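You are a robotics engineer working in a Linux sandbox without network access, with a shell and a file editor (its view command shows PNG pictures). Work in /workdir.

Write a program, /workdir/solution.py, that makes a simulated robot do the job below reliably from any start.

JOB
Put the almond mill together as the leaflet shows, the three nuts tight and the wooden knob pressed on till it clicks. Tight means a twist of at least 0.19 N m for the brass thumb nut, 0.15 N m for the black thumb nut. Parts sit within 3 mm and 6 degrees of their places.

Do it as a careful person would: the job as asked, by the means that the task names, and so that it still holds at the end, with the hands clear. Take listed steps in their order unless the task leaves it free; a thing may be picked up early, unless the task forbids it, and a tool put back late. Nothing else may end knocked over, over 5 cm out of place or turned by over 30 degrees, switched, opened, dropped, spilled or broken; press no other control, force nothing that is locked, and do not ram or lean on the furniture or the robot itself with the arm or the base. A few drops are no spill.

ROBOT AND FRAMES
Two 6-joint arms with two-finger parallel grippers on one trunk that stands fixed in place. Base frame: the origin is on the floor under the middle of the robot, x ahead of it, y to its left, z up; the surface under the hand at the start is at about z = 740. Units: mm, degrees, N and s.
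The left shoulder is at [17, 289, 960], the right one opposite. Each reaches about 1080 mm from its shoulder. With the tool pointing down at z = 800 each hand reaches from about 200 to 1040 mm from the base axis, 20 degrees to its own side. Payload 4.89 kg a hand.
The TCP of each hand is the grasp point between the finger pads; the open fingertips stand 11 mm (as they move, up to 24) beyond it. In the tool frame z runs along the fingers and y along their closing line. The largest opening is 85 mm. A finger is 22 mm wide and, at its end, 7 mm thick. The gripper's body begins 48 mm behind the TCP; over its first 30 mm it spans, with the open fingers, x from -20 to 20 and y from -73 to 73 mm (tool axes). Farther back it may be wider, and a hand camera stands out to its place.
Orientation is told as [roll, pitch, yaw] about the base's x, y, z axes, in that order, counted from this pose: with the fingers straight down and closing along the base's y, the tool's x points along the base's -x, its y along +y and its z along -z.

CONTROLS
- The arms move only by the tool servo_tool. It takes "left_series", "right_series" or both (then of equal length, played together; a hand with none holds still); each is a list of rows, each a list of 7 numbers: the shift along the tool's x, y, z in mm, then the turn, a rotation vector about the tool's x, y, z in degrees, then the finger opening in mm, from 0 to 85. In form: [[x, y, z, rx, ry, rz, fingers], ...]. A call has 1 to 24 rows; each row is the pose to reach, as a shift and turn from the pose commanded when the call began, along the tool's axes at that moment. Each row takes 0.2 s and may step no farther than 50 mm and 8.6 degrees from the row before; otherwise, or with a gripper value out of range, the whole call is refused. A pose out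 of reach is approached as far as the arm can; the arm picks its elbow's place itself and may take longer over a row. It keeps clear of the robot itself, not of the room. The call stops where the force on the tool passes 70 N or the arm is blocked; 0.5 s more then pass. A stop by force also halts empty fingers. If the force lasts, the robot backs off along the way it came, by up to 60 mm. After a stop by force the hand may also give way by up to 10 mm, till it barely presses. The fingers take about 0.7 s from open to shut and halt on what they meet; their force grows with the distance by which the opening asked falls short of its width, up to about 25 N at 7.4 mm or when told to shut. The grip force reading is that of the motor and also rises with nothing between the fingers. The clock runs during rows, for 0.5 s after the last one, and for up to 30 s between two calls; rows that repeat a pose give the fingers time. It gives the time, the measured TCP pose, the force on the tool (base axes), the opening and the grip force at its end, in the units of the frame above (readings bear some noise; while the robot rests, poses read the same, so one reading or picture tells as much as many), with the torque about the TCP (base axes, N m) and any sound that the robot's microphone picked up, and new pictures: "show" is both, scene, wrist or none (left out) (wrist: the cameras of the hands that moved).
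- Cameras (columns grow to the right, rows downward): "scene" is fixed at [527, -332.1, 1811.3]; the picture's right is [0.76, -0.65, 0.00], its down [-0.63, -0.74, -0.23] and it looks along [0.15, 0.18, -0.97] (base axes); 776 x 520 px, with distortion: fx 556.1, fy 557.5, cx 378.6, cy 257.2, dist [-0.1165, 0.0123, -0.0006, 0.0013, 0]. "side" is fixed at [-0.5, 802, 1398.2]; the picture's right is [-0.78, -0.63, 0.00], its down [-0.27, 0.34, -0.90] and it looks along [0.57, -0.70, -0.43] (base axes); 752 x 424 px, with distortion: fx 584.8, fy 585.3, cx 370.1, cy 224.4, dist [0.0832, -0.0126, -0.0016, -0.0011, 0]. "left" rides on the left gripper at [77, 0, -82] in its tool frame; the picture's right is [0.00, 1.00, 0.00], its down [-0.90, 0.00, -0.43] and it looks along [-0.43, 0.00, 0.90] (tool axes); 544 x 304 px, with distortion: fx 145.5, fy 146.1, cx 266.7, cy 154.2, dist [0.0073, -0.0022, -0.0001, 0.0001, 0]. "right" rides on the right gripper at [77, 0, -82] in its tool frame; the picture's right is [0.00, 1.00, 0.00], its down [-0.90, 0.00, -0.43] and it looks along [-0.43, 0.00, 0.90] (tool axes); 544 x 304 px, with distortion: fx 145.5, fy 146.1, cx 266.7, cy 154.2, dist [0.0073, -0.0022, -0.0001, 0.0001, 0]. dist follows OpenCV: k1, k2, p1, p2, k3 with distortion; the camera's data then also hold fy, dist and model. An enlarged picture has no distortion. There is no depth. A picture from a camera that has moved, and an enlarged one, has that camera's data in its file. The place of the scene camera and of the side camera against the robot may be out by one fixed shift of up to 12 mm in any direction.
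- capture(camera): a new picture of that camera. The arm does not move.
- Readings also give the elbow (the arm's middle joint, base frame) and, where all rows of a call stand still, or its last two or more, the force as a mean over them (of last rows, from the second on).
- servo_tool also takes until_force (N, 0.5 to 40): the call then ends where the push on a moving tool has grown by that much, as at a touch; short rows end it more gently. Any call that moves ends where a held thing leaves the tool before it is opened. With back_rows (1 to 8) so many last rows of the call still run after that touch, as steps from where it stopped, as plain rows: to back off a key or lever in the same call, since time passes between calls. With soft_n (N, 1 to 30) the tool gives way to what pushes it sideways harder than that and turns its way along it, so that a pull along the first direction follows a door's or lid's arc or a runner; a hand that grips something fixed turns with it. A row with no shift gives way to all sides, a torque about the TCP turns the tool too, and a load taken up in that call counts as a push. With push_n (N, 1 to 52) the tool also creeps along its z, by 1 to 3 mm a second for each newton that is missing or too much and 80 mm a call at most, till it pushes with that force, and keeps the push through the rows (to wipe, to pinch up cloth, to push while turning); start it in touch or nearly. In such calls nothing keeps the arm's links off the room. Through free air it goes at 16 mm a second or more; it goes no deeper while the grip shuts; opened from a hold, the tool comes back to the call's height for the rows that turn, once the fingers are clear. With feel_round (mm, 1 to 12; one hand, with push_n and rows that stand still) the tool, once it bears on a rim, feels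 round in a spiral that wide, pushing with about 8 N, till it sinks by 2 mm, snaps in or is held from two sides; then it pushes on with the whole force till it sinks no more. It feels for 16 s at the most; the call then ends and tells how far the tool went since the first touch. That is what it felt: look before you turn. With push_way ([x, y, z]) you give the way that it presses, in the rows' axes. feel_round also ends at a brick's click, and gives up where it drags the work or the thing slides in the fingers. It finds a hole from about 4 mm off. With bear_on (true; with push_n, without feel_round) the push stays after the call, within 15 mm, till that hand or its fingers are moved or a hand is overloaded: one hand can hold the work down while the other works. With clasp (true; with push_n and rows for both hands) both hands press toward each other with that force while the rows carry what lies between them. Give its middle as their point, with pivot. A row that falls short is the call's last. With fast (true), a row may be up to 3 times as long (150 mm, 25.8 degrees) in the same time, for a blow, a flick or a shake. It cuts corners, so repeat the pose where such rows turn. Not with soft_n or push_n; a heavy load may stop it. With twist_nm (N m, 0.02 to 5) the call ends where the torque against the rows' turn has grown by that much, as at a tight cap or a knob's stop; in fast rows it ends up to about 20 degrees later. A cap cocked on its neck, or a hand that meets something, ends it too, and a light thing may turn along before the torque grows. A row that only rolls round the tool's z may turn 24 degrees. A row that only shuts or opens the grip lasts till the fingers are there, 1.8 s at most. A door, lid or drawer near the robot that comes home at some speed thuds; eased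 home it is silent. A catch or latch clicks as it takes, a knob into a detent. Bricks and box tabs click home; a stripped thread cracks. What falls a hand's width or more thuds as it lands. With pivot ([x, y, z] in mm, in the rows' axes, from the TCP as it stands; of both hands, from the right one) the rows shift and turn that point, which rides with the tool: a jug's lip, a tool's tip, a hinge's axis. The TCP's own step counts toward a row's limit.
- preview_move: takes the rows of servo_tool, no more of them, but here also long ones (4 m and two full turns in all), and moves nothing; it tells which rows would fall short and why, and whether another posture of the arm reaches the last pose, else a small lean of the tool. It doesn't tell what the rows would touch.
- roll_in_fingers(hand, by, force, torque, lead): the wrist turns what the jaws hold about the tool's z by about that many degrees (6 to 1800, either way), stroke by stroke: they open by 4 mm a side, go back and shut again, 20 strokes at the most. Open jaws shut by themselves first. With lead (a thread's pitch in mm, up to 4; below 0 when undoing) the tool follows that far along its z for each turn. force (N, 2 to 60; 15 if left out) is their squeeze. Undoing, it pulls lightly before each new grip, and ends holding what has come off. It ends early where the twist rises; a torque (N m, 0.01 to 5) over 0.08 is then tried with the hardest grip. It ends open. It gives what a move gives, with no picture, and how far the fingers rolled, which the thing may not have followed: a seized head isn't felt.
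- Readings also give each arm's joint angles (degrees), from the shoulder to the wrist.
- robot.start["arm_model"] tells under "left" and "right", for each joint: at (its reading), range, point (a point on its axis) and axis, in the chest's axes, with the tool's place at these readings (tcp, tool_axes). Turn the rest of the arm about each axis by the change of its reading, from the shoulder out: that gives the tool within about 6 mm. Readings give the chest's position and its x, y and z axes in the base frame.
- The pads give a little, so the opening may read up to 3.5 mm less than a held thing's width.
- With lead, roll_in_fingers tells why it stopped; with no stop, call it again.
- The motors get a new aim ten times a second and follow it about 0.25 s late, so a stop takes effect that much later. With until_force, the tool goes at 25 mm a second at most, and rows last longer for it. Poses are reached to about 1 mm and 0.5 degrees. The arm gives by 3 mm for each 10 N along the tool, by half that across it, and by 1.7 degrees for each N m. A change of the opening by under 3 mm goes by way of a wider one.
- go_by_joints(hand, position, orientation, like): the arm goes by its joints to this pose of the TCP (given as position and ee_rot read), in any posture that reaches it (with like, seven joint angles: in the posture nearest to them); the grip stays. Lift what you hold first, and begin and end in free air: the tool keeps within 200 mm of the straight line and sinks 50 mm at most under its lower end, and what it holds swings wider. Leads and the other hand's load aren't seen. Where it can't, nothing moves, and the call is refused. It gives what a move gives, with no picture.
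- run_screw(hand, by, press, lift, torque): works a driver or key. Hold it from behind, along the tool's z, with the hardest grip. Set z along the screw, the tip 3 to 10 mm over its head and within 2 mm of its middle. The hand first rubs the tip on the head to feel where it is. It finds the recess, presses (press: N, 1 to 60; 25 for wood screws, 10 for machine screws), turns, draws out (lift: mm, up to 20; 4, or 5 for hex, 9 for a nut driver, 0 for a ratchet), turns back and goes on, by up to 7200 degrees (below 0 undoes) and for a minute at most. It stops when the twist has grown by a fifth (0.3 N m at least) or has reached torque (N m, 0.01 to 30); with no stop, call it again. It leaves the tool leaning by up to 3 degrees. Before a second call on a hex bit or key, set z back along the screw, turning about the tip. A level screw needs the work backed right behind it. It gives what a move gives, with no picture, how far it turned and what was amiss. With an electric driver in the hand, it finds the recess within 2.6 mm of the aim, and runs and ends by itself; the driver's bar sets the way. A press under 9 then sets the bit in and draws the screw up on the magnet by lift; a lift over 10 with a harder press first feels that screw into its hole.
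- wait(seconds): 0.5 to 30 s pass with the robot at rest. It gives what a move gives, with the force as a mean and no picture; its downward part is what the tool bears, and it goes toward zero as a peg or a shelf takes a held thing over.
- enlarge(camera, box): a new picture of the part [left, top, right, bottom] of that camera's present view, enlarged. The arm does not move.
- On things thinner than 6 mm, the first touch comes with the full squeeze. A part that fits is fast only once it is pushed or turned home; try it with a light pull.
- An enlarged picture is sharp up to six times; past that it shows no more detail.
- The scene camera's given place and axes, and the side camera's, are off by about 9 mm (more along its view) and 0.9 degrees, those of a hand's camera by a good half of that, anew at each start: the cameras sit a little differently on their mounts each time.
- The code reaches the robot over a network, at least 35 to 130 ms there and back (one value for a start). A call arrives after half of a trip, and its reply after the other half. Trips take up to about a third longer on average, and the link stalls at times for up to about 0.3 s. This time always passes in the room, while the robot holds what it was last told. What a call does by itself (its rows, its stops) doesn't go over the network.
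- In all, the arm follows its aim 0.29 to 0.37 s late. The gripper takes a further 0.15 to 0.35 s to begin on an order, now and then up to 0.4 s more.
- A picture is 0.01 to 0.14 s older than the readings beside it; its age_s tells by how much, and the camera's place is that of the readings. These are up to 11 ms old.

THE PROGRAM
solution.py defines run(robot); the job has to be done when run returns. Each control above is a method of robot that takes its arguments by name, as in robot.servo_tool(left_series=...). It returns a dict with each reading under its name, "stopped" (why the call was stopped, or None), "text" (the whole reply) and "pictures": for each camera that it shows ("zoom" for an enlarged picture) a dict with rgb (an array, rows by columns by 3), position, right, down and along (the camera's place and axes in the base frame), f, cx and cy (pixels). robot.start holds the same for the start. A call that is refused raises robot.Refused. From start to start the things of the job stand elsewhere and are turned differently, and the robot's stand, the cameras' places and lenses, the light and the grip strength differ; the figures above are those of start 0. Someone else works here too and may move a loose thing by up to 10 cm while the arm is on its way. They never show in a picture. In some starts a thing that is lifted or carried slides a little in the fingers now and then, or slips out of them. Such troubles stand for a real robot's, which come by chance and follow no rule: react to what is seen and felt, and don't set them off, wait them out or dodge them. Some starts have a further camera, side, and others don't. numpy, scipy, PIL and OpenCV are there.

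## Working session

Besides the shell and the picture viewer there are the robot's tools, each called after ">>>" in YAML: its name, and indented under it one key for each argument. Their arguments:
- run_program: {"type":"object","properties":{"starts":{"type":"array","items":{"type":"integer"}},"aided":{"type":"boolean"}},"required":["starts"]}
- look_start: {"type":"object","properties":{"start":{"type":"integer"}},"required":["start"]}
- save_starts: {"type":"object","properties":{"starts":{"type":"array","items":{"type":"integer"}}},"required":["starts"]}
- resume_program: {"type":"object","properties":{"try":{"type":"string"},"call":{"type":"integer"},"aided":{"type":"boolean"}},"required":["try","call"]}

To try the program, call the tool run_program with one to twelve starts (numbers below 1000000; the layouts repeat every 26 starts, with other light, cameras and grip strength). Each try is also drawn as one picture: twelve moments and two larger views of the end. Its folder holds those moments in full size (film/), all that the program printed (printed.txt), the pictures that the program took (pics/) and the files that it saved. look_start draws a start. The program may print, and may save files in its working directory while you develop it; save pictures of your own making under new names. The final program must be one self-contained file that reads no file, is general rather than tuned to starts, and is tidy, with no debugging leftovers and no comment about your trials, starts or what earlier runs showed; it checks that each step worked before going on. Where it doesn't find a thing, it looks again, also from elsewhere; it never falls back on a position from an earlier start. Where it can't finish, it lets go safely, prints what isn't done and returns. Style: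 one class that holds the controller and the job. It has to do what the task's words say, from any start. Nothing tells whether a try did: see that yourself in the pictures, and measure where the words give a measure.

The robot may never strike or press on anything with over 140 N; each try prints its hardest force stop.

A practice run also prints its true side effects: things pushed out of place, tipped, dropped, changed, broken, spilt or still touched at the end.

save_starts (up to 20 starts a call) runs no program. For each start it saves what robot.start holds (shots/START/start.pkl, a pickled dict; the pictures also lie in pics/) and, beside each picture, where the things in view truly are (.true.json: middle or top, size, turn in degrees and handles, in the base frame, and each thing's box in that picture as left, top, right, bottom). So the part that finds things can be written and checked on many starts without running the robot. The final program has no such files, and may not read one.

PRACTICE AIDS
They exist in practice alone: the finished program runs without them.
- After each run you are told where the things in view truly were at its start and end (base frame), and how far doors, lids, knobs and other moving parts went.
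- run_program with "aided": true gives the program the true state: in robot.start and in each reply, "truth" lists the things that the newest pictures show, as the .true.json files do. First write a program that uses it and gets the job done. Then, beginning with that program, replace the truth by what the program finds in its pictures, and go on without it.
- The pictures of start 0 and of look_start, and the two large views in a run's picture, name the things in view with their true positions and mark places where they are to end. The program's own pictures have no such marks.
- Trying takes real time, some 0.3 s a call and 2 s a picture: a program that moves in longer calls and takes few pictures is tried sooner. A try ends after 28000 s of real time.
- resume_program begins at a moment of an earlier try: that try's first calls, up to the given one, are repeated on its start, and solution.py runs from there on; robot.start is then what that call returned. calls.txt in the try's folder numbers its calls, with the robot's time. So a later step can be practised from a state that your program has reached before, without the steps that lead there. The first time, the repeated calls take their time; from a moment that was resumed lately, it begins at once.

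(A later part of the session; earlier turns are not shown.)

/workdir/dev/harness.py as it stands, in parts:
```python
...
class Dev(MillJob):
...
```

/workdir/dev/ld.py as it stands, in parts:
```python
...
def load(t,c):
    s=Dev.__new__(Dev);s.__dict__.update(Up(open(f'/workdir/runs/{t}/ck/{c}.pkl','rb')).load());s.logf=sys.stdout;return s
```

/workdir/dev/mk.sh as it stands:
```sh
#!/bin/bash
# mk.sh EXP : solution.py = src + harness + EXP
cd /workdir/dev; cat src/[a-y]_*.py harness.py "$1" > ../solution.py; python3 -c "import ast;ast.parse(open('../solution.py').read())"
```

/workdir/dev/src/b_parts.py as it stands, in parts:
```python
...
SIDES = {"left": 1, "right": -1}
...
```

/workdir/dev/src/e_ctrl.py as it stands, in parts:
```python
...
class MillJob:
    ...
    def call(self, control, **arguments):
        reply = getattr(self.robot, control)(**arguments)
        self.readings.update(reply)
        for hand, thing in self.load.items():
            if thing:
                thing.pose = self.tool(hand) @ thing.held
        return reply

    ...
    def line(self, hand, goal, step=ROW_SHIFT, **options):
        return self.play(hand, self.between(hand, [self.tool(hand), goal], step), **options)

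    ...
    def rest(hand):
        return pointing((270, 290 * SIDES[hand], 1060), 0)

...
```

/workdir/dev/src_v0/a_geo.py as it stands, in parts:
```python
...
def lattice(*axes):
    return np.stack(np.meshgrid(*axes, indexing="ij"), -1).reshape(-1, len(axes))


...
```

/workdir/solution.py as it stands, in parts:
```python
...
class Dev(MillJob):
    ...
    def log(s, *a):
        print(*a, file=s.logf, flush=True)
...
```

```bash
cd /workdir; sed -n '/^346 /,$p' runs/014_start0/log.txt | grep -v "roll  \|set_fingers" | cut -c1-215 | sed -n '1,130p'
```

```text
346 t659 stack/check_seated/look enlarge    
  fit 346.1 check_seated/fit_on_level sup 0.69 n 143 [-0.05  0.18  0.01  0.25] -> [743.83 -93.3  913.06] -116.1
  fit 346.2 stack/check_seated sup 0.70 n 143 [-0.08 -0.03  0.35  0.03  0.08  0.02] -> [743.84 -93.22 913.41] -116.1
  seen mill crank [-0.89  0.07  0.36  0.03  0.08  0.27] 0.7 143
crank done 346
   T red collar [ -0.34  -0.17 160.95] yaw -1 tilt 0
   T mill crank [  0.09  -1.9  156.95] yaw -92 tilt 12
347 t665 fit_black_nut/fetch/set_aside/take/travel   R [538.4, -378.3, 813.5] [0.2, 0.0, -24.9] F[-0.5, -0.2, 0.8] T[0.02, -0.02, 0.02] w37.4  
348 t665 fit_black_nut/fetch/set_aside/take/find_loose/look enlarge    
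  fit 348.1 find_loose/fit_on_level sup 0.65 n 151 [-0.15 -0.06  0.    0.  ] -> [ 540.85 -379.06  740.  ] -25.0
349 t666 fit_black_nut/fetch/set_aside/take/close_on   R [540.7, -379.7, 787.5] [-0.4, 0.0, -25.5] F[-0.2, 0.2, 0.3] T[-0.03, 0.02, 0.01] w37.4  
350 t668 fit_black_nut/fetch/set_aside/take/close_on/touch  {'until_force': 8} R [541.0, -378.4, 769.5] [0.1, -0.1, -24.9] F[0.4, 0.2, 0.4] T[-0.02, 0.0, 0.02] w37.4  
352 t670 fit_black_nut/fetch/set_aside/take   R [541.2, -378.3, 804.6] [0.2, 0.4, -24.9] F[-0.2, 0.2, -0.2] T[0.0, 0.01, 0.0] w26.1  
353 t670 fit_black_nut/fetch/set_aside/take/check_hold/look enlarge    
  fit 353.1 take/check_hold sup 0.59 n 116 [-0.33 -0.01 -0.03  0.02  0.  ] -> [ 541.49 -378.33  775.03] -24.9
354 t672 fit_black_nut/fetch/set_aside/put_down/travel   R [498.1, -239.9, 815.1] [0.0, -0.1, 0.3] F[-0.1, 0.1, 0.2] T[0.01, 0.03, 0.0] w26.1  
355 t672 fit_black_nut/fetch/set_aside/put_down/check_hold/look enlarge    
  fit 355.1 put_down/check_hold sup 0.55 n 118 [-0.05 -0.   -0.    0.09  0.  ] -> [ 498.64 -239.91  785.53] 0.3
356 t673 fit_black_nut/fetch/set_aside/put_down   R [499.0, -240.3, 777.2] [-0.3, 0.2, -0.2] F[-1.0, 0.6, -0.3] T[-0.04, -0.04, 0.06] w26.1  
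357 t674 fit_black_nut/fetch/set_aside/put_down/touch  {'until_force': 4} R [500.2, -239.8, 769.4] [-0.1, 0.4, -0.2] F[0.9, 0.9, -0.5] T[0.02, 0.02, -0.01] w26.1 stopped in row 4 (right hand): the force on the tool 
359 t677 fit_black_nut/fetch/set_aside/put_down/let_go   R [500.4, -240.3, 819.0] [0.0, 0.3, -0.2] F[-0.5, -0.6, 0.5] T[-0.03, -0.02, -0.01] w32.9  
360 t680 fit_black_nut/fetch/take/park/travel   R [271.0, -290.8, 1060.6] [0.1, -0.2, 0.2] F[-1.0, 0.7, -1.3] T[-0.05, 0.02, 0.01] w32.9  
361 t683 fit_black_nut/fetch/take/travel   L [498.4, -239.8, 813.3] [-0.1, 0.1, -89.9] F[0.0, 0.4, 0.4] T[0.01, -0.05, 0.01] w37.3  
362 t683 fit_black_nut/fetch/take/find_loose/look enlarge    
  fit 362.1 find_loose/fit_on_level sup 0.60 n 151 [ 0.01 -0.29 -0.   -0.  ] -> [ 499.51 -240.29  740.05] -0.0
363 t685 fit_black_nut/fetch/take/close_on   L [499.3, -240.2, 787.0] [0.0, 0.0, -89.9] F[-0.1, 0.1, -0.1] T[0.05, 0.03, -0.01] w37.3  
364 t686 fit_black_nut/fetch/take/close_on/touch  {'until_force': 8} L [500.5, -241.2, 769.3] [0.0, 0.0, -89.9] F[0.9, -0.1, -0.2] T[0.0, 0.03, 0.01] w37.3  
366 t689 fit_black_nut/fetch/take   L [502.1, -240.7, 804.1] [0.0, 0.0, -90.4] F[1.1, 0.8, 0.4] T[-0.01, 0.02, -0.01] w26.3  
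367 t689 fit_black_nut/fetch/take/check_hold/look enlarge    
  fit 367.1 take/check_hold sup 0.60 n 118 [-0.12  0.   -0.02  0.01 -0.  ] -> [ 502.11 -239.91  774.97] -0.4
368 t692 fit_black_nut/hold_over/travel   L [741.6, -93.2, 1020.1] [-0.1, -0.4, -68.7] F[0.5, 0.0, -1.0] T[-0.01, 0.01, 0.0] w26.3  
369 t692 fit_black_nut/hold_over/find_mill/look enlarge    
  fit 369.1 hold_over/find_mill sup 0.76 n 972 [ 0.03 -0.06 -0.02] -> [743.41 -94.04 740.05] -23.6
370 t692 fit_black_nut/hold_over/check_hold/look enlarge    
  fit 370.1 hold_over/check_hold sup 0.62 n 118 [-0.2   0.    0.02  0.17  0.  ] -> [741.39 -92.78 990.96] 21.3
371 t693 fit_black_nut/hold_over/tare wait {'seconds': 0.5}   
372 t693 fit_black_nut/find_crank/look enlarge    
  fit 372.1 fit_black_nut/find_crank sup 0.83 n 181 [ 0.23  0.26  0.09 -0.01 -0.01 -0.77] -> [743.39 -94.73 916.35] -115.2
  crank [ 0.63  0.28  3.3  -0.33 13.49  1.23] 0.8342541436464088 0.4137496594467066
373 t698 fit_black_nut/travel   R [687.4, -214.7, 925.9] [0.4, -68.4, 64.6] F[-0.9, 0.8, 0.5] T[0.0, 0.01, -0.04] w36.1  
374 t698 fit_black_nut/close_on   R [697.8, -191.0, 916.9] [0.5, -68.5, 64.4] F[-0.1, 0.0, -0.6] T[-0.03, -0.01, 0.01] w36.1  
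375 t700 fit_black_nut/close_on/touch  {'until_force': 8} R [707.0, -171.2, 907.0] [0.7, -68.5, 64.2] F[-0.4, -0.3, -0.2] T[-0.03, 0.0, -0.02] w36.1  
377 t703 fit_black_nut   R [706.3, -170.5, 923.9] [-0.1, -55.1, 65.0] F[0.3, -0.8, -1.5] T[-0.08, 0.05, 0.01] w21.8  
378 t704 fit_black_nut/hold_over/travel   L [743.6, -94.8, 987.4] [0.3, 0.0, -68.7] F[-0.2, -0.3, -0.1] T[0.03, -0.03, -0.01] w26.3  
379 t704 fit_black_nut/hold_over/find_mill/look enlarge    
  fit 379.1 hold_over/find_mill sup 0.82 n 822 [0.16 0.01 0.  ] -> [743.57 -94.03 740.05] -23.6
380 t704 fit_black_nut/hold_over/check_hold/look enlarge    
  fit 380.1 hold_over/check_hold sup 0.63 n 118 [-0.03  0.01  0.02  0.15  0.  ] -> [743.49 -94.08 958.24] 21.3
381 t706 fit_black_nut/hold_over/tare wait {'seconds': 0.5}   
382 t707 fit_black_nut/start_nut   L [743.5, -94.5, 968.5] [0.0, -0.6, -68.7] F[0.3, 0.4, 0.1] T[-0.01, -0.04, 0.01] w26.3  
383 t707 fit_black_nut/start_nut/feel_past/aim   L [743.5, -94.7, 967.6] [-0.3, -0.2, -68.7] F[0.0, 0.9, -1.3] T[-0.02, -0.03, 0.04] w26.3  
384 t708 fit_black_nut/start_nut/feel_past/aim   L [745.2, -94.2, 964.2] [-0.3, -0.2, -68.7] F[0.8, 0.2, -0.1] T[-0.05, 0.01, 0.02] w26.3  
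385 t709 fit_black_nut/start_nut/feel_past/aim   L [744.4, -95.0, 966.2] [-0.2, -0.2, -68.7] F[-0.1, 0.5, -0.5] T[0.0, -0.01, 0.01] w26.3  
386 t710 fit_black_nut/start_nut/feel_past/aim   L [743.5, -94.4, 963.9] [-0.2, -0.2, -68.7] F[0.1, 0.9, 0.0] T[0.0, 0.04, 0.01] w26.3  
387 t711 fit_black_nut/start_nut/feel_past/aim   L [743.5, -94.3, 966.2] [-0.3, -0.2, -68.7] F[-0.4, -0.4, -0.9] T[0.01, 0.0, 0.0] w26.3  
388 t712 fit_black_nut/start_nut/feel_past/probe   L [743.9, -94.4, 960.9] [-0.2, -0.2, -68.7] F[0.6, 0.4, -0.1] T[0.02, 0.0, 0.01] w26.3  
389 t714 fit_black_nut/start_nut/feel_past/probe   L [743.8, -94.5, 958.2] [-0.3, -0.2, -68.7] F[0.0, 0.0, -0.5] T[-0.02, -0.02, -0.01] w26.3  
390 t715 fit_black_nut/start_nut/press_home/probe   L [743.5, -94.9, 956.7] [-0.3, -0.2, -68.7] F[-0.6, -0.9, 0.7] T[-0.06, 0.01, 0.02] w26.3  
391 t716 fit_black_nut/start_nut/press_home/probe   L [743.4, -95.0, 956.7] [-0.2, -0.2, -68.7] F[-1.5, -1.9, 4.7] T[-0.15, 0.19, 0.0] w26.3  
393 t718 fit_black_nut/start_nut/let_go   L [744.1, -94.1, 957.7] [-0.3, -0.2, -68.6] F[-0.4, 0.7, 0.1] T[0.02, -0.02, 0.03] w32.9  
394 t719 fit_black_nut/start_nut/aim   L [744.3, -94.1, 958.9] [0.2, 0.0, -68.6] F[-0.4, -1.2, 0.4] T[-0.01, 0.02, -0.01] w32.9  
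395 t720 fit_black_nut/start_nut/aim   L [742.7, -94.1, 956.6] [0.2, 0.0, -68.6] F[-0.4, -0.6, 0.3] T[-0.03, 0.02, 0.01] w32.9  
396 t721 fit_black_nut/start_nut/aim   L [743.6, -94.9, 959.0] [0.2, 0.0, -68.6] F[0.4, 0.3, 0.3] T[0.01, -0.02, 0.03] w33.1  
397 t722 fit_black_nut/start_nut/aim   L [743.4, -93.3, 956.5] [0.2, 0.0, -68.6] F[0.1, 0.9, -0.3] T[0.06, 0.02, 0.03] w33.0  
398 t723 fit_black_nut/start_nut/aim   L [744.2, -93.9, 958.6] [0.2, 0.0, -68.6] F[-0.2, 0.1, 0.1] T[0.03, -0.01, 0.02] w33.0  
426 t815 fit_black_nut/tighten roll_in_fingers {'by': 200, 'torque': 0.23, 'lead': 1.0} L [743.3, -94.3, 951.9] [0.3, -0.1, -34.7] F[0.0, -0.4, 0.8] T[0.01, 0.03, -0.02] w38.3 the twist at the wrist rose to the torq
427 t816 fit_black_nut   L [743.2, -94.4, 996.5] [0.3, -0.2, -34.7] F[-0.6, 0.1, 0.7] T[0.02, 0.02, 0.01] w38.3  
429 t819 fit_black_nut   R [689.6, -207.0, 951.7] [-0.2, -55.1, 65.0] F[-0.3, 0.1, 0.0] T[0.05, 0.02, 0.04] w29.2  
430 t823 fit_black_nut/park/travel   R [269.2, -290.0, 1060.2] [0.1, 0.1, -0.1] F[0.0, -0.3, 0.2] T[0.03, 0.02, 0.02] w29.2  
431 t823 fit_black_nut/find_mill/look enlarge    
  fit 431.1 fit_black_nut/find_mill sup 0.72 n 973 [-0.14  0.01 -0.02] -> [743.43 -94.02 740.05] -23.7
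432 t823 fit_black_nut/check_seated/look enlarge    
  fit 432.1 check_seated/fit_on_level sup 0.68 n 152 [-0.02  0.12 -0.   -0.  ] -> [742.91 -95.9  920.45] 21.3
  fit 432.2 fit_black_nut/check_seated sup 0.68 n 152 [ 0.01 -0.01 -0.15 -0.02  0.17 -0.  ] -> [742.92 -95.91 920.3 ] 21.3
  seen black thumb nut [-1.16 -1.57 -0.15 -0.02  0.17 -0.  ] 0.68 152
433 t823 fit_black_nut/find_crank/look enlarge    
  fit 433.1 fit_black_nut/find_crank sup 0.66 n 169 [-0.21  0.06  0.01  0.03 -0.02 -0.11] -> [743.58 -93.86 913.06] -115.3
  crank [-0.21  0.06  0.01  0.03 -0.02 -0.11] 0.6568047337278107 0.2814033123931503
nut done 433
   T mill spindle [-0.   -1.07 49.95] yaw -98 tilt 1
   T red collar [ -0.    -1.07 160.95] yaw -6 tilt 0
   T mill crank [ -0.63  -1.86 172.95] yaw -91 tilt 1
   T black thumb nut [ -0.92  -1.47 180.95] yaw -56 tilt 1
434 t828 bring/fetch/take/park/travel   L [269.8, 288.9, 1060.9] [-0.2, -0.1, 0.2] F[0.1, 0.4, -0.7] T[-0.01, 0.02, -0.02] w38.3  
435 t833 bring/fetch/take/travel   R [678.2, -423.6, 833.6] [0.1, -0.2, 151.2] F[0.2, 0.0, 0.1] T[-0.03, -0.03, 0.0] w41.4  
436 t833 bring/fetch/take/find_loose/look enlarge    
  fit 436.1 find_loose/fit_on_level sup 0.90 n 164 [0.11 0.14 0.03 0.01] -> [ 676.61 -423.36  740.03] 151.0
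437 t834 bring/fetch/take/close_on   R [677.0, -422.8, 808.2] [0.1, -0.1, 151.0] F[0.4, 0.1, 0.2] T[0.0, 0.01, 0.04] w41.4  
438 t835 bring/fetch/take/close_on/touch  {'until_force': 8} R [676.7, -423.6, 784.8] [-0.3, 0.4, 151.0] F[-0.2, 0.4, -0.9] T[0.01, -0.04, 0.02] w41.4  
440 t838 bring/fetch/take   R [676.3, -423.5, 820.2] [-0.3, 0.5, 151.0] F[0.0, 0.8, 0.4] T[-0.01, -0.01, 0.02] w28.4  
441 t838 bring/fetch/take/check_hold/look enlarge    
  fit 441.1 take/check_hold sup 0.72 n 150 [ 0.17 -0.   -0.03 -0.1   0.  ] -> [ 676.43 -423.31  775.56] 151.0
442 t840 bring/hold_over/travel   R [711.4, -163.8, 1006.9] [0.3, 0.2, 139.8] F[0.5, 1.0, 0.5] T[0.01, 0.02, -0.01] w28.4  
443 t840 bring/hold_over/find_mill/look enlarge    
  fit 443.1 hold_over/find_mill sup 0.70 n 1059 [ 0.1  -0.03  0.  ] -> [743.53 -94.05 740.05] -23.7
444 t840 bring/hold_over/check_hold/look enlarge    
  fit 444.1 hold_over/check_hold sup 0.72 n 150 [ 0.05 -0.   -0.07 -0.05  0.  ] -> [ 711.09 -163.84  962.33] 139.8
445 t842 bring/hold_over/tare wait {'seconds': 0.5}   
knob held 445 [0.3, 0.3, 139.9]
446 t843    R [711.8, -163.4, 987.9] [-0.3, 0.3, 139.3] F[-0.5, -1.0, 0.3] T[0.0, -0.03, -0.02] w28.4  
447 t843 feel_past/aim   R [711.1, -162.7, 986.9] [0.2, 0.8, 139.9] F[0.7, 0.3, 0.4] T[0.0, 0.04, 0.03] w28.4  
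448 t844 feel_past/aim   R [710.8, -162.5, 984.2] [0.2, 0.8, 139.8] F[0.3, 0.0, 0.1] T[0.0, 0.0, -0.01] w28.4  
449 t846 feel_past/probe   R [710.9, -162.6, 980.6] [0.2, 0.8, 139.9] F[0.1, 0.0, 0.5] T[-0.01, 0.01, 0.0] w28.4  
450 t847 feel_past/probe   R [710.7, -163.0, 979.6] [0.3, 0.9, 139.8] F[-0.5, -1.6, 2.3] T[-0.08, 0.05, -0.02] w28.4  
451 t848 feel_past/probe   R [710.8, -163.3, 979.0] [0.5, 0.9, 139.8] F[-1.0, -2.9, 6.3] T[-0.18, 0.08, 0.0] w28.4  
452 t849 feel_past   R [710.9, -163.2, 982.8] [0.2, 0.8, 139.8] F[0.7, -0.2, 0.5] T[-0.02, -0.03, 0.0] w28.4  
453 t849 feel_past/check_hold/look enlarge    
  fit 453.1 feel_past/check_hold sup 0.73 n 150 [ 0.03  0.01 -0.09  0.03 -0.  ] -> [ 711.03 -163.53  938.32] 139.8
454 t850 feel_past/aim   R [709.9, -162.5, 987.1] [-0.3, 0.3, 139.8] F[0.2, -1.0, 0.5] T[0.03, -0.05, -0.01] w28.4  
455 t851 feel_past/aim   R [709.8, -162.5, 984.5] [-0.3, 0.3, 139.8] F[-0.3, 0.6, -0.5] T[0.0, 0.01, 0.0] w28.4  
456 t852 feel_past/aim   R [710.0, -162.6, 985.6] [-0.3, 0.3, 139.8] F[0.2, 0.0, -0.8] T[-0.03, -0.01, 0.02] w28.4  
457 t853 feel_past/probe   R [710.5, -162.0, 980.6] [-0.3, 0.3, 139.8] F[-0.4, 0.3, 0.3] T[0.01, 0.0, 0.0] w28.4  
458 t854 feel_past/probe   R [710.6, -162.3, 980.3] [-0.3, 0.4, 139.8] F[-1.0, -0.3, 3.9] T[-0.04, 0.02, 0.01] w28.4  
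459 t856 feel_past/probe   R [710.9, -162.4, 980.1] [-0.3, 0.5, 139.8] F[-0.7, -1.0, 7.5] T[-0.09, 0.05, 0.02] w28.4  
460 t856 feel_past   R [710.1, -161.5, 983.1] [-0.3, 0.3, 139.8] F[0.4, -0.1, 0.1] T[-0.01, -0.01, -0.04] w28.4  
461 t856 feel_past/check_hold/look enlarge    
  fit 461.1 feel_past/check_hold sup 0.73 n 150 [ 0.04  0.01 -0.08 -0.   -0.  ] -> [ 710.2  -161.31  938.7 ] 139.8
462 t857 feel_past/aim   R [712.2, -164.5, 986.5] [0.2, 0.8, 139.8] F[-0.2, -0.6, -0.2] T[0.0, 0.0, -0.03] w28.4  
463 t858 feel_past/aim   R [711.5, -162.9, 984.1] [0.2, 0.8, 139.9] F[-0.6, 0.4, -0.1] T[0.02, 0.01, -0.01] w28.4  
464 t859 feel_past/aim   R [711.7, -162.9, 986.2] [0.2, 0.8, 139.8] F[-0.9, -0.2, -0.5] T[0.02, 0.02, 0.01] w28.4  
465 t860 feel_past/aim   R [711.0, -163.6, 984.2] [0.2, 0.8, 139.8] F[0.0, -0.7, -0.1] T[-0.01, 0.03, 0.02] w28.4  
466 t861 feel_past/aim   R [711.6, -162.6, 986.0] [0.2, 0.8, 139.9] F[0.4, 0.5, 0.6] T[-0.03, 0.01, -0.05] w28.4  
467 t862 feel_past/probe   R [711.5, -162.9, 979.9] [0.3, 0.8, 139.8] F[0.9, 0.3, 0.5] T[0.01, 0.01, 0.0] w28.4  
468 t864 feel_past/probe   R [711.4, -163.2, 979.4] [0.3, 0.9, 139.8] F[0.0, -1.6, 3.4] T[-0.03, 0.02, 0.03] w28.4  
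469 t865 feel_past/probe   R [711.6, -163.9, 978.7] [0.4, 0.9, 139.8] F[-0.2, -1.9, 7.7] T[-0.11, 0.07, 0.01] w28.4  
470 t866 feel_past   R [712.4, -163.0, 982.7] [0.2, 0.8, 139.8] F[0.4, -0.3, 0.0] T[0.0, 0.03, -0.01] w28.4  
471 t866 feel_past/check_hold/look enlarge    
  fit 471.1 feel_past/check_hold sup 0.73 n 150 [ 0.03  0.01 -0.07  0.02 -0.  ] -> [ 712.58 -163.4   938.37] 139.8
472 t867 feel_past/aim   R [709.3, -163.3, 986.9] [-0.3, 0.3, 139.3] F[0.0, -0.3, -0.6] T[0.0, 0.02, 0.02] w28.4  
473 t867 feel_past/aim   R [709.4, -163.6, 983.6] [-0.2, 0.3, 139.3] F[0.9, 0.4, -0.8] T[-0.02, 0.0, -0.02] w28.4  
```

View /workdir/runs/014_start0/film.png

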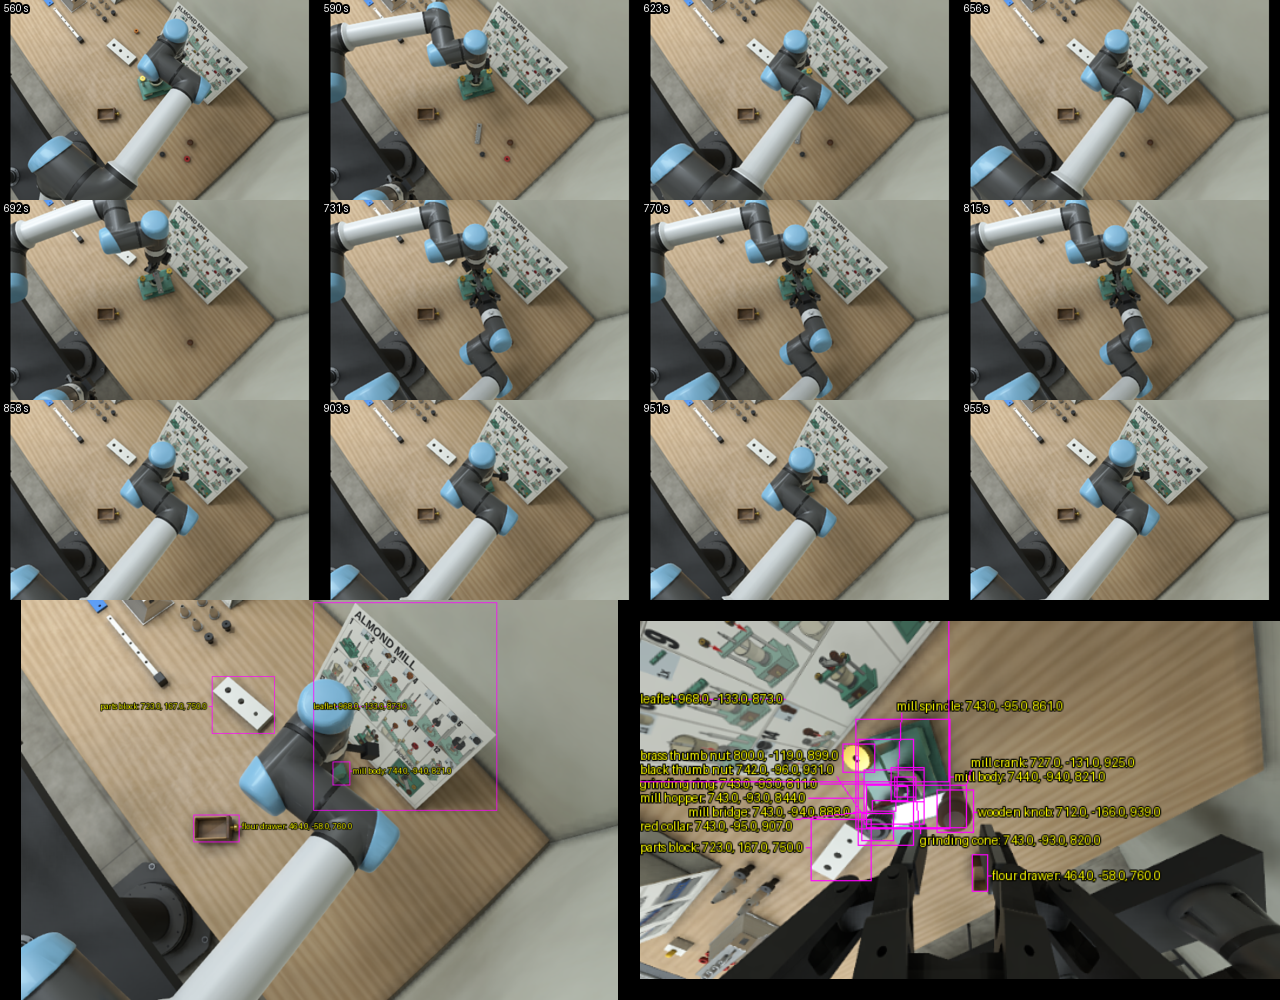

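```bash
cd /workdir/dev
cat room0.py col0.py; cat ../runs/005_start0/solution.py | tail -40; python3 - <<'E'
import pickle,json,glob
L=pickle.load(open('/workdir/runs/005_start0/log.pkl','rb'))
print(type(L),len(L))
for e in (L if isinstance(L,list) else L.items()):
    print(type(e), [ (type(x), list(x.keys()) if isinstance(x,dict) else x) for x in e][:3] if isinstance(e,tuple) else list(e.keys())) ; break
for n in range(20):
    T={}
    for f in glob.glob(f'/workdir/shots/{n}/pics/*.true.json'):
        for t in json.load(open(f))['things']: T[t['name']]=t
    l=T.get('leaflet'); b=T.get('mill body')
    print(n,l and (l['centre'],l['yaw'],l['size']),b and (b['centre'],b['yaw']))
E
```

```text
from u import *; from geo import *
import glob
def ortho(views,x0=250,x1=1350,y0=-900,y1=600,res=2,z=740):
    P=lattice(np.arange(x1,x0,-res),np.arange(y1,y0,-res),[z]).reshape(-1,len(np.arange(y1,y0,-res)),3)
    acc=np.zeros(P.shape,np.float32);W=np.zeros(P.shape[:2],np.float32)
    for v in views:
        uv=project(v,apply(inv(v.camera),P));w=np.clip(np.minimum(uv,v.size-1-uv).min(-1),0,None)**2
        acc+=sample(v.rgb,uv)*w[...,None];W+=w
    return acc/np.maximum(W,1e-6)[...,None]
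if __name__=='__main__':
    ims=[]
    for s in (0,7,16,17,10,5):
        L=pickle.load(open(f'../runs/005_start{s}/log.pkl','rb'))
        im=ortho([make_view(l['pic']) for l in L[1:]],res=2.5)[...,::-1].astype(np.uint8).copy()
        for x in range(300,1350,200): cv2.putText(im,str(x),(0,int((1350-x)/2.5)),0,.4,(0,0,255));cv2.line(im,(0,int((1350-x)/2.5)),(12,int((1350-x)/2.5)),(0,0,255))
        for y in range(-800,600,200): cv2.putText(im,str(y),(int((600-y)/2.5),20),0,.4,(0,0,255));cv2.line(im,(int((600-y)/2.5),0),(int((600-y)/2.5),10),(0,0,255))
        ims.append(im)
    cv2.imwrite('a.png',grid(ims,3))
    # leaflet corners, start 0, two cameras
    def ray(p,uv):
        n=cv2.undistortPoints(np.float64([[uv]]),np.array([[p['f'],0,p['cx']],[0,p.get('fy',p['f']),p['cy']],[0,0,1]]),np.array(p.get('dist',[0,0,0,0,0]),float))[0,0]
        return np.array(p['position']),unit(n[0]*np.array(p['right'])+n[1]*np.array(p['down'])+p['along'])
    c1=json.load(open('../runs/002_start0/pics/001_zoom.json'))
    B=[]
    for uv in([411,515],[152,247]):
        o,d=ray(c1,uv);B.append(o+d*(740-o[2])/d[2])
    print(B,np.linalg.norm(B[0]-B[1]));ax=unit(B[1]-B[0])
    for uv,b in(([608,336],B[0]),([271,18],B[1])):
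        o,d=ray(c1,uv);ts=np.arange(500,1200.);P=o+ts[:,None]*d
        print([(P[i].round()) for i in range(0,700,50) if P[i,2]>900 and P[i,2]<1150])
    o,d=ray(c1,[608,336]);o2,d2=ray(c1,[271,18])
    for z in range(960,1100,10):
        a=o+d*(z-o[2])/d[2];b=o2+d2*(z-o2[2])/d2[2];print(z,np.linalg.norm(a-b).round(),((a+b)/2-(B[0]+B[1])/2).round(),end=' | ')
from u import *
np.set_printoptions(suppress=True,precision=2,linewidth=170)
D={};tiles={}
for s in range(20):
    st=pickle.load(open(f'../shots/{s}/start.pkl','rb'));p=st['pictures']['scene'];rgb=p['rgb'].astype(np.float32)+4
    G=np.stack(np.meshgrid(np.arange(450,850,5),np.arange(-500,250,5),[740]),-1).reshape(-1,3);uv=proj(p,G).round().astype(int);uv=uv[(uv>0).all(1)&(uv[:,0]<776)&(uv[:,1]<520)]
    px=rgb[uv[:,1],uv[:,0]];px=px[px[:,0]>1.25*px[:,2]];wood=np.median(px,0)
    f=lambda c:np.stack([np.log(c[...,0]/c[...,1]),np.log(c[...,2]/c[...,1]),np.log(c.mean(-1))],-1)
    D.setdefault('wood',[]).append(f(px/wood)[::20]);D.setdefault('woodabs',[]).append(f(wood)[None])
    for t in json.load(open(f'../shots/{s}/pics/000_scene.true.json'))['things']:
        l,tp,r,b=t['box'];c=rgb[max(0,tp-3):b+4,max(0,l-3):r+4]
        k=64/max(c.shape[:2]);tiles.setdefault(t['name'],[]).append(cv2.resize(np.clip(c/wood*[165,135,100],0,255).astype(np.uint8)[...,::-1],None,fx=k,fy=k))
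        x=f(rgb[tp:b+1,l:r+1]/wood).reshape(-1,3);d=np.hypot(x[:,0],x[:,1]);x=x[d>=np.percentile(d,75)]
        D.setdefault(t['name'],[]).append(np.median(x,0)[None])
for k,v in D.items():
    v=np.vstack(v);print(k.ljust(16),*[np.percentile(v[:,i],[1,15,50,85,99]) for i in range(3)])
rows=[]
for k,v in tiles.items(): v=v[:24];rows+=v+[v[0]*0]*(24-len(v))
cv2.imwrite('a.png',grid(rows,24))
            last=len(rows)+hold<=24
            r=s.upd(s.r.servo_tool(**{h+'_series':(rows+[rows[-1]]*hold)[:24]},**kw))
            if last or r['stopped']: break
        q,Q=s.pose(h)
        print(h,'go',np.round(p,1),'err',np.round(q-p,1),np.round(Rot.from_matrix(Q@R.T).as_rotvec(degrees=True),2),'F',r[h+'_contact_force'],'w',r[h+'_width'],r['stopped'] or '')
        return r
    def rel(s,h,rows,**kw):
        r=s.upd(s.r.servo_tool(**{h+'_series':[[float(v) for v in x] for x in rows]},**kw)); s.w[h]=rows[-1][6]
        print(h,'rel',r[h+'_position'],r[h+'_ee_rot'],'F',r[h+'_contact_force'],r[h+'_wrist_torque'],'w',r[h+'_width'],r[h+'_grasp_force'],r['stopped'] or '',s.extra(r))
        return r
    def extra(s,r):
        return [l for l in r['text'].split('\n') if not l.startswith(('left_','right_','clock','chest'))]
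    def grip(s,h,w): return s.rel(h,[[0,0,0,0,0,0,w]])
    def shot(s,h,box=None,tag=''):
        r=s.r.enlarge(camera=h,box=[float(b) for b in box]) if box is not None else s.r.capture(camera=h)
        pic=list(r['pictures'].values())[0]
        s.log.append(dict(pic=pic,cam=h,tag=tag,poses={k:s.pose(k) for k in('left','right')},w={k:s.st[k+'_width'] for k in('left','right')},truth=r.get('truth')))
        return pic
    def zoom(s,h,pt,z,tag=''):
        c=s.r.start['pictures'][h]
        p,R=s.pose(h)
        pos=p+R@np.array([77,0,-82]); A=np.array([[0,1,0],[-.903,0,-.4296],[-.4296,0,.903]])@R.T
        v=A@(np.array(pt)-pos); u=145.5*v[:2]/v[2]+[266.7,154.2]
        hw=np.array([272,152])/z
        u=np.clip(u,hw,[544,304]-hw)
        return s.shot(h,[*(u-hw),*(u+hw)],tag)
    def save(s): pickle.dump(s.log,open('log.pkl','wb'))
def run(robot):
    s=B(robot)
    t=time.time()
    a=s.rows('left',[270,290,1060],ori(0),85); b=s.rows('right',[270,-290,1060],ori(0),85)
    n=max(len(a),len(b)); a+=[a[-1]]*(n-len(a)); b+=[b[-1]]*(n-len(b))
    s.upd(robot.servo_tool(left_series=a,right_series=b))
    s.shot('scene')
    w,h=776/2.8,520/2.8
    for y in np.linspace(0,520-h,3):
        for x in np.linspace(0,776-w,3):
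            s.shot('scene',[x,y,x+w,y+h])
    s.save()
    print(t%10000,time.time()-t,s.st['right_elbow'])
<class 'list'> 10
<class 'dict'> ['pic', 'cam', 'tag', 'poses', 'w', 'truth']
0 None ([743.0, -94.0, 821.0], -24.0)
1 None ([655.0, -170.0, 821.0], -90.0)
2 None ([726.0, -153.0, 821.0], -89.0)
3 None ([707.0, -77.0, 821.0], -94.0)
4 None ([676.0, -135.0, 821.0], -44.0)
5 None ([764.0, -206.0, 821.0], -92.0)
6 None ([760.0, -36.0, 821.0], -84.0)
7 None ([755.0, -120.0, 821.0], -90.0)
8 None ([708.0, -85.0, 821.0], -90.0)
9 None ([708.0, -73.0, 821.0], -76.0)
10 None ([705.0, -70.0, 821.0], -90.0)
11 None ([805.0, -120.0, 821.0], -90.0)
12 None ([773.0, -59.0, 821.0], -76.0)
13 None ([691.0, -156.0, 821.0], -99.0)
14 None ([728.0, -162.0, 821.0], -30.0)
15 None ([747.0, -155.0, 821.0], -90.0)
16 None ([778.0, -56.0, 821.0], 92.0)
17 None ([605.0, -70.0, 821.0], -90.0)
18 None ([662.0, -60.0, 821.0], -90.0)
19 None ([566.0, -12.0, 821.0], -92.0)
```

```bash
cd /workdir/dev; cat > x5.py <<'E'
def run(robot):
    s=Dev(robot); log=[]; truth={}
    for h in SIDES: s.line(h,s.rest(h))
    size=s.lens['scene'].size; tile=size/2.8
    for c in lattice(*(np.linspace(0,e,3) for e in size-tile)):
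        r=s.call('enlarge',camera='scene',box=[*c.tolist(),*(c+tile).tolist()]); log.append(r['pictures']['zoom'])
        for t in r['truth']: truth[t['name'],tuple(t['centre'])]=t
    for t in robot.start['truth']: truth.setdefault((t['name'],tuple(t['centre'])),dict(t,unseen=True))
    pickle.dump(dict(tiles=log,truth=list(truth.values()),start=robot.start,readings={k:v for k,v in s.readings.items() if k!='pictures'}),open('survey.pkl','wb'))
    print(len(truth),[k[0] for k,t in truth.items() if t.get('unseen')],np.round(log[0]['position']))
E
./mk.sh x5.py
```

```text
(no output)
```

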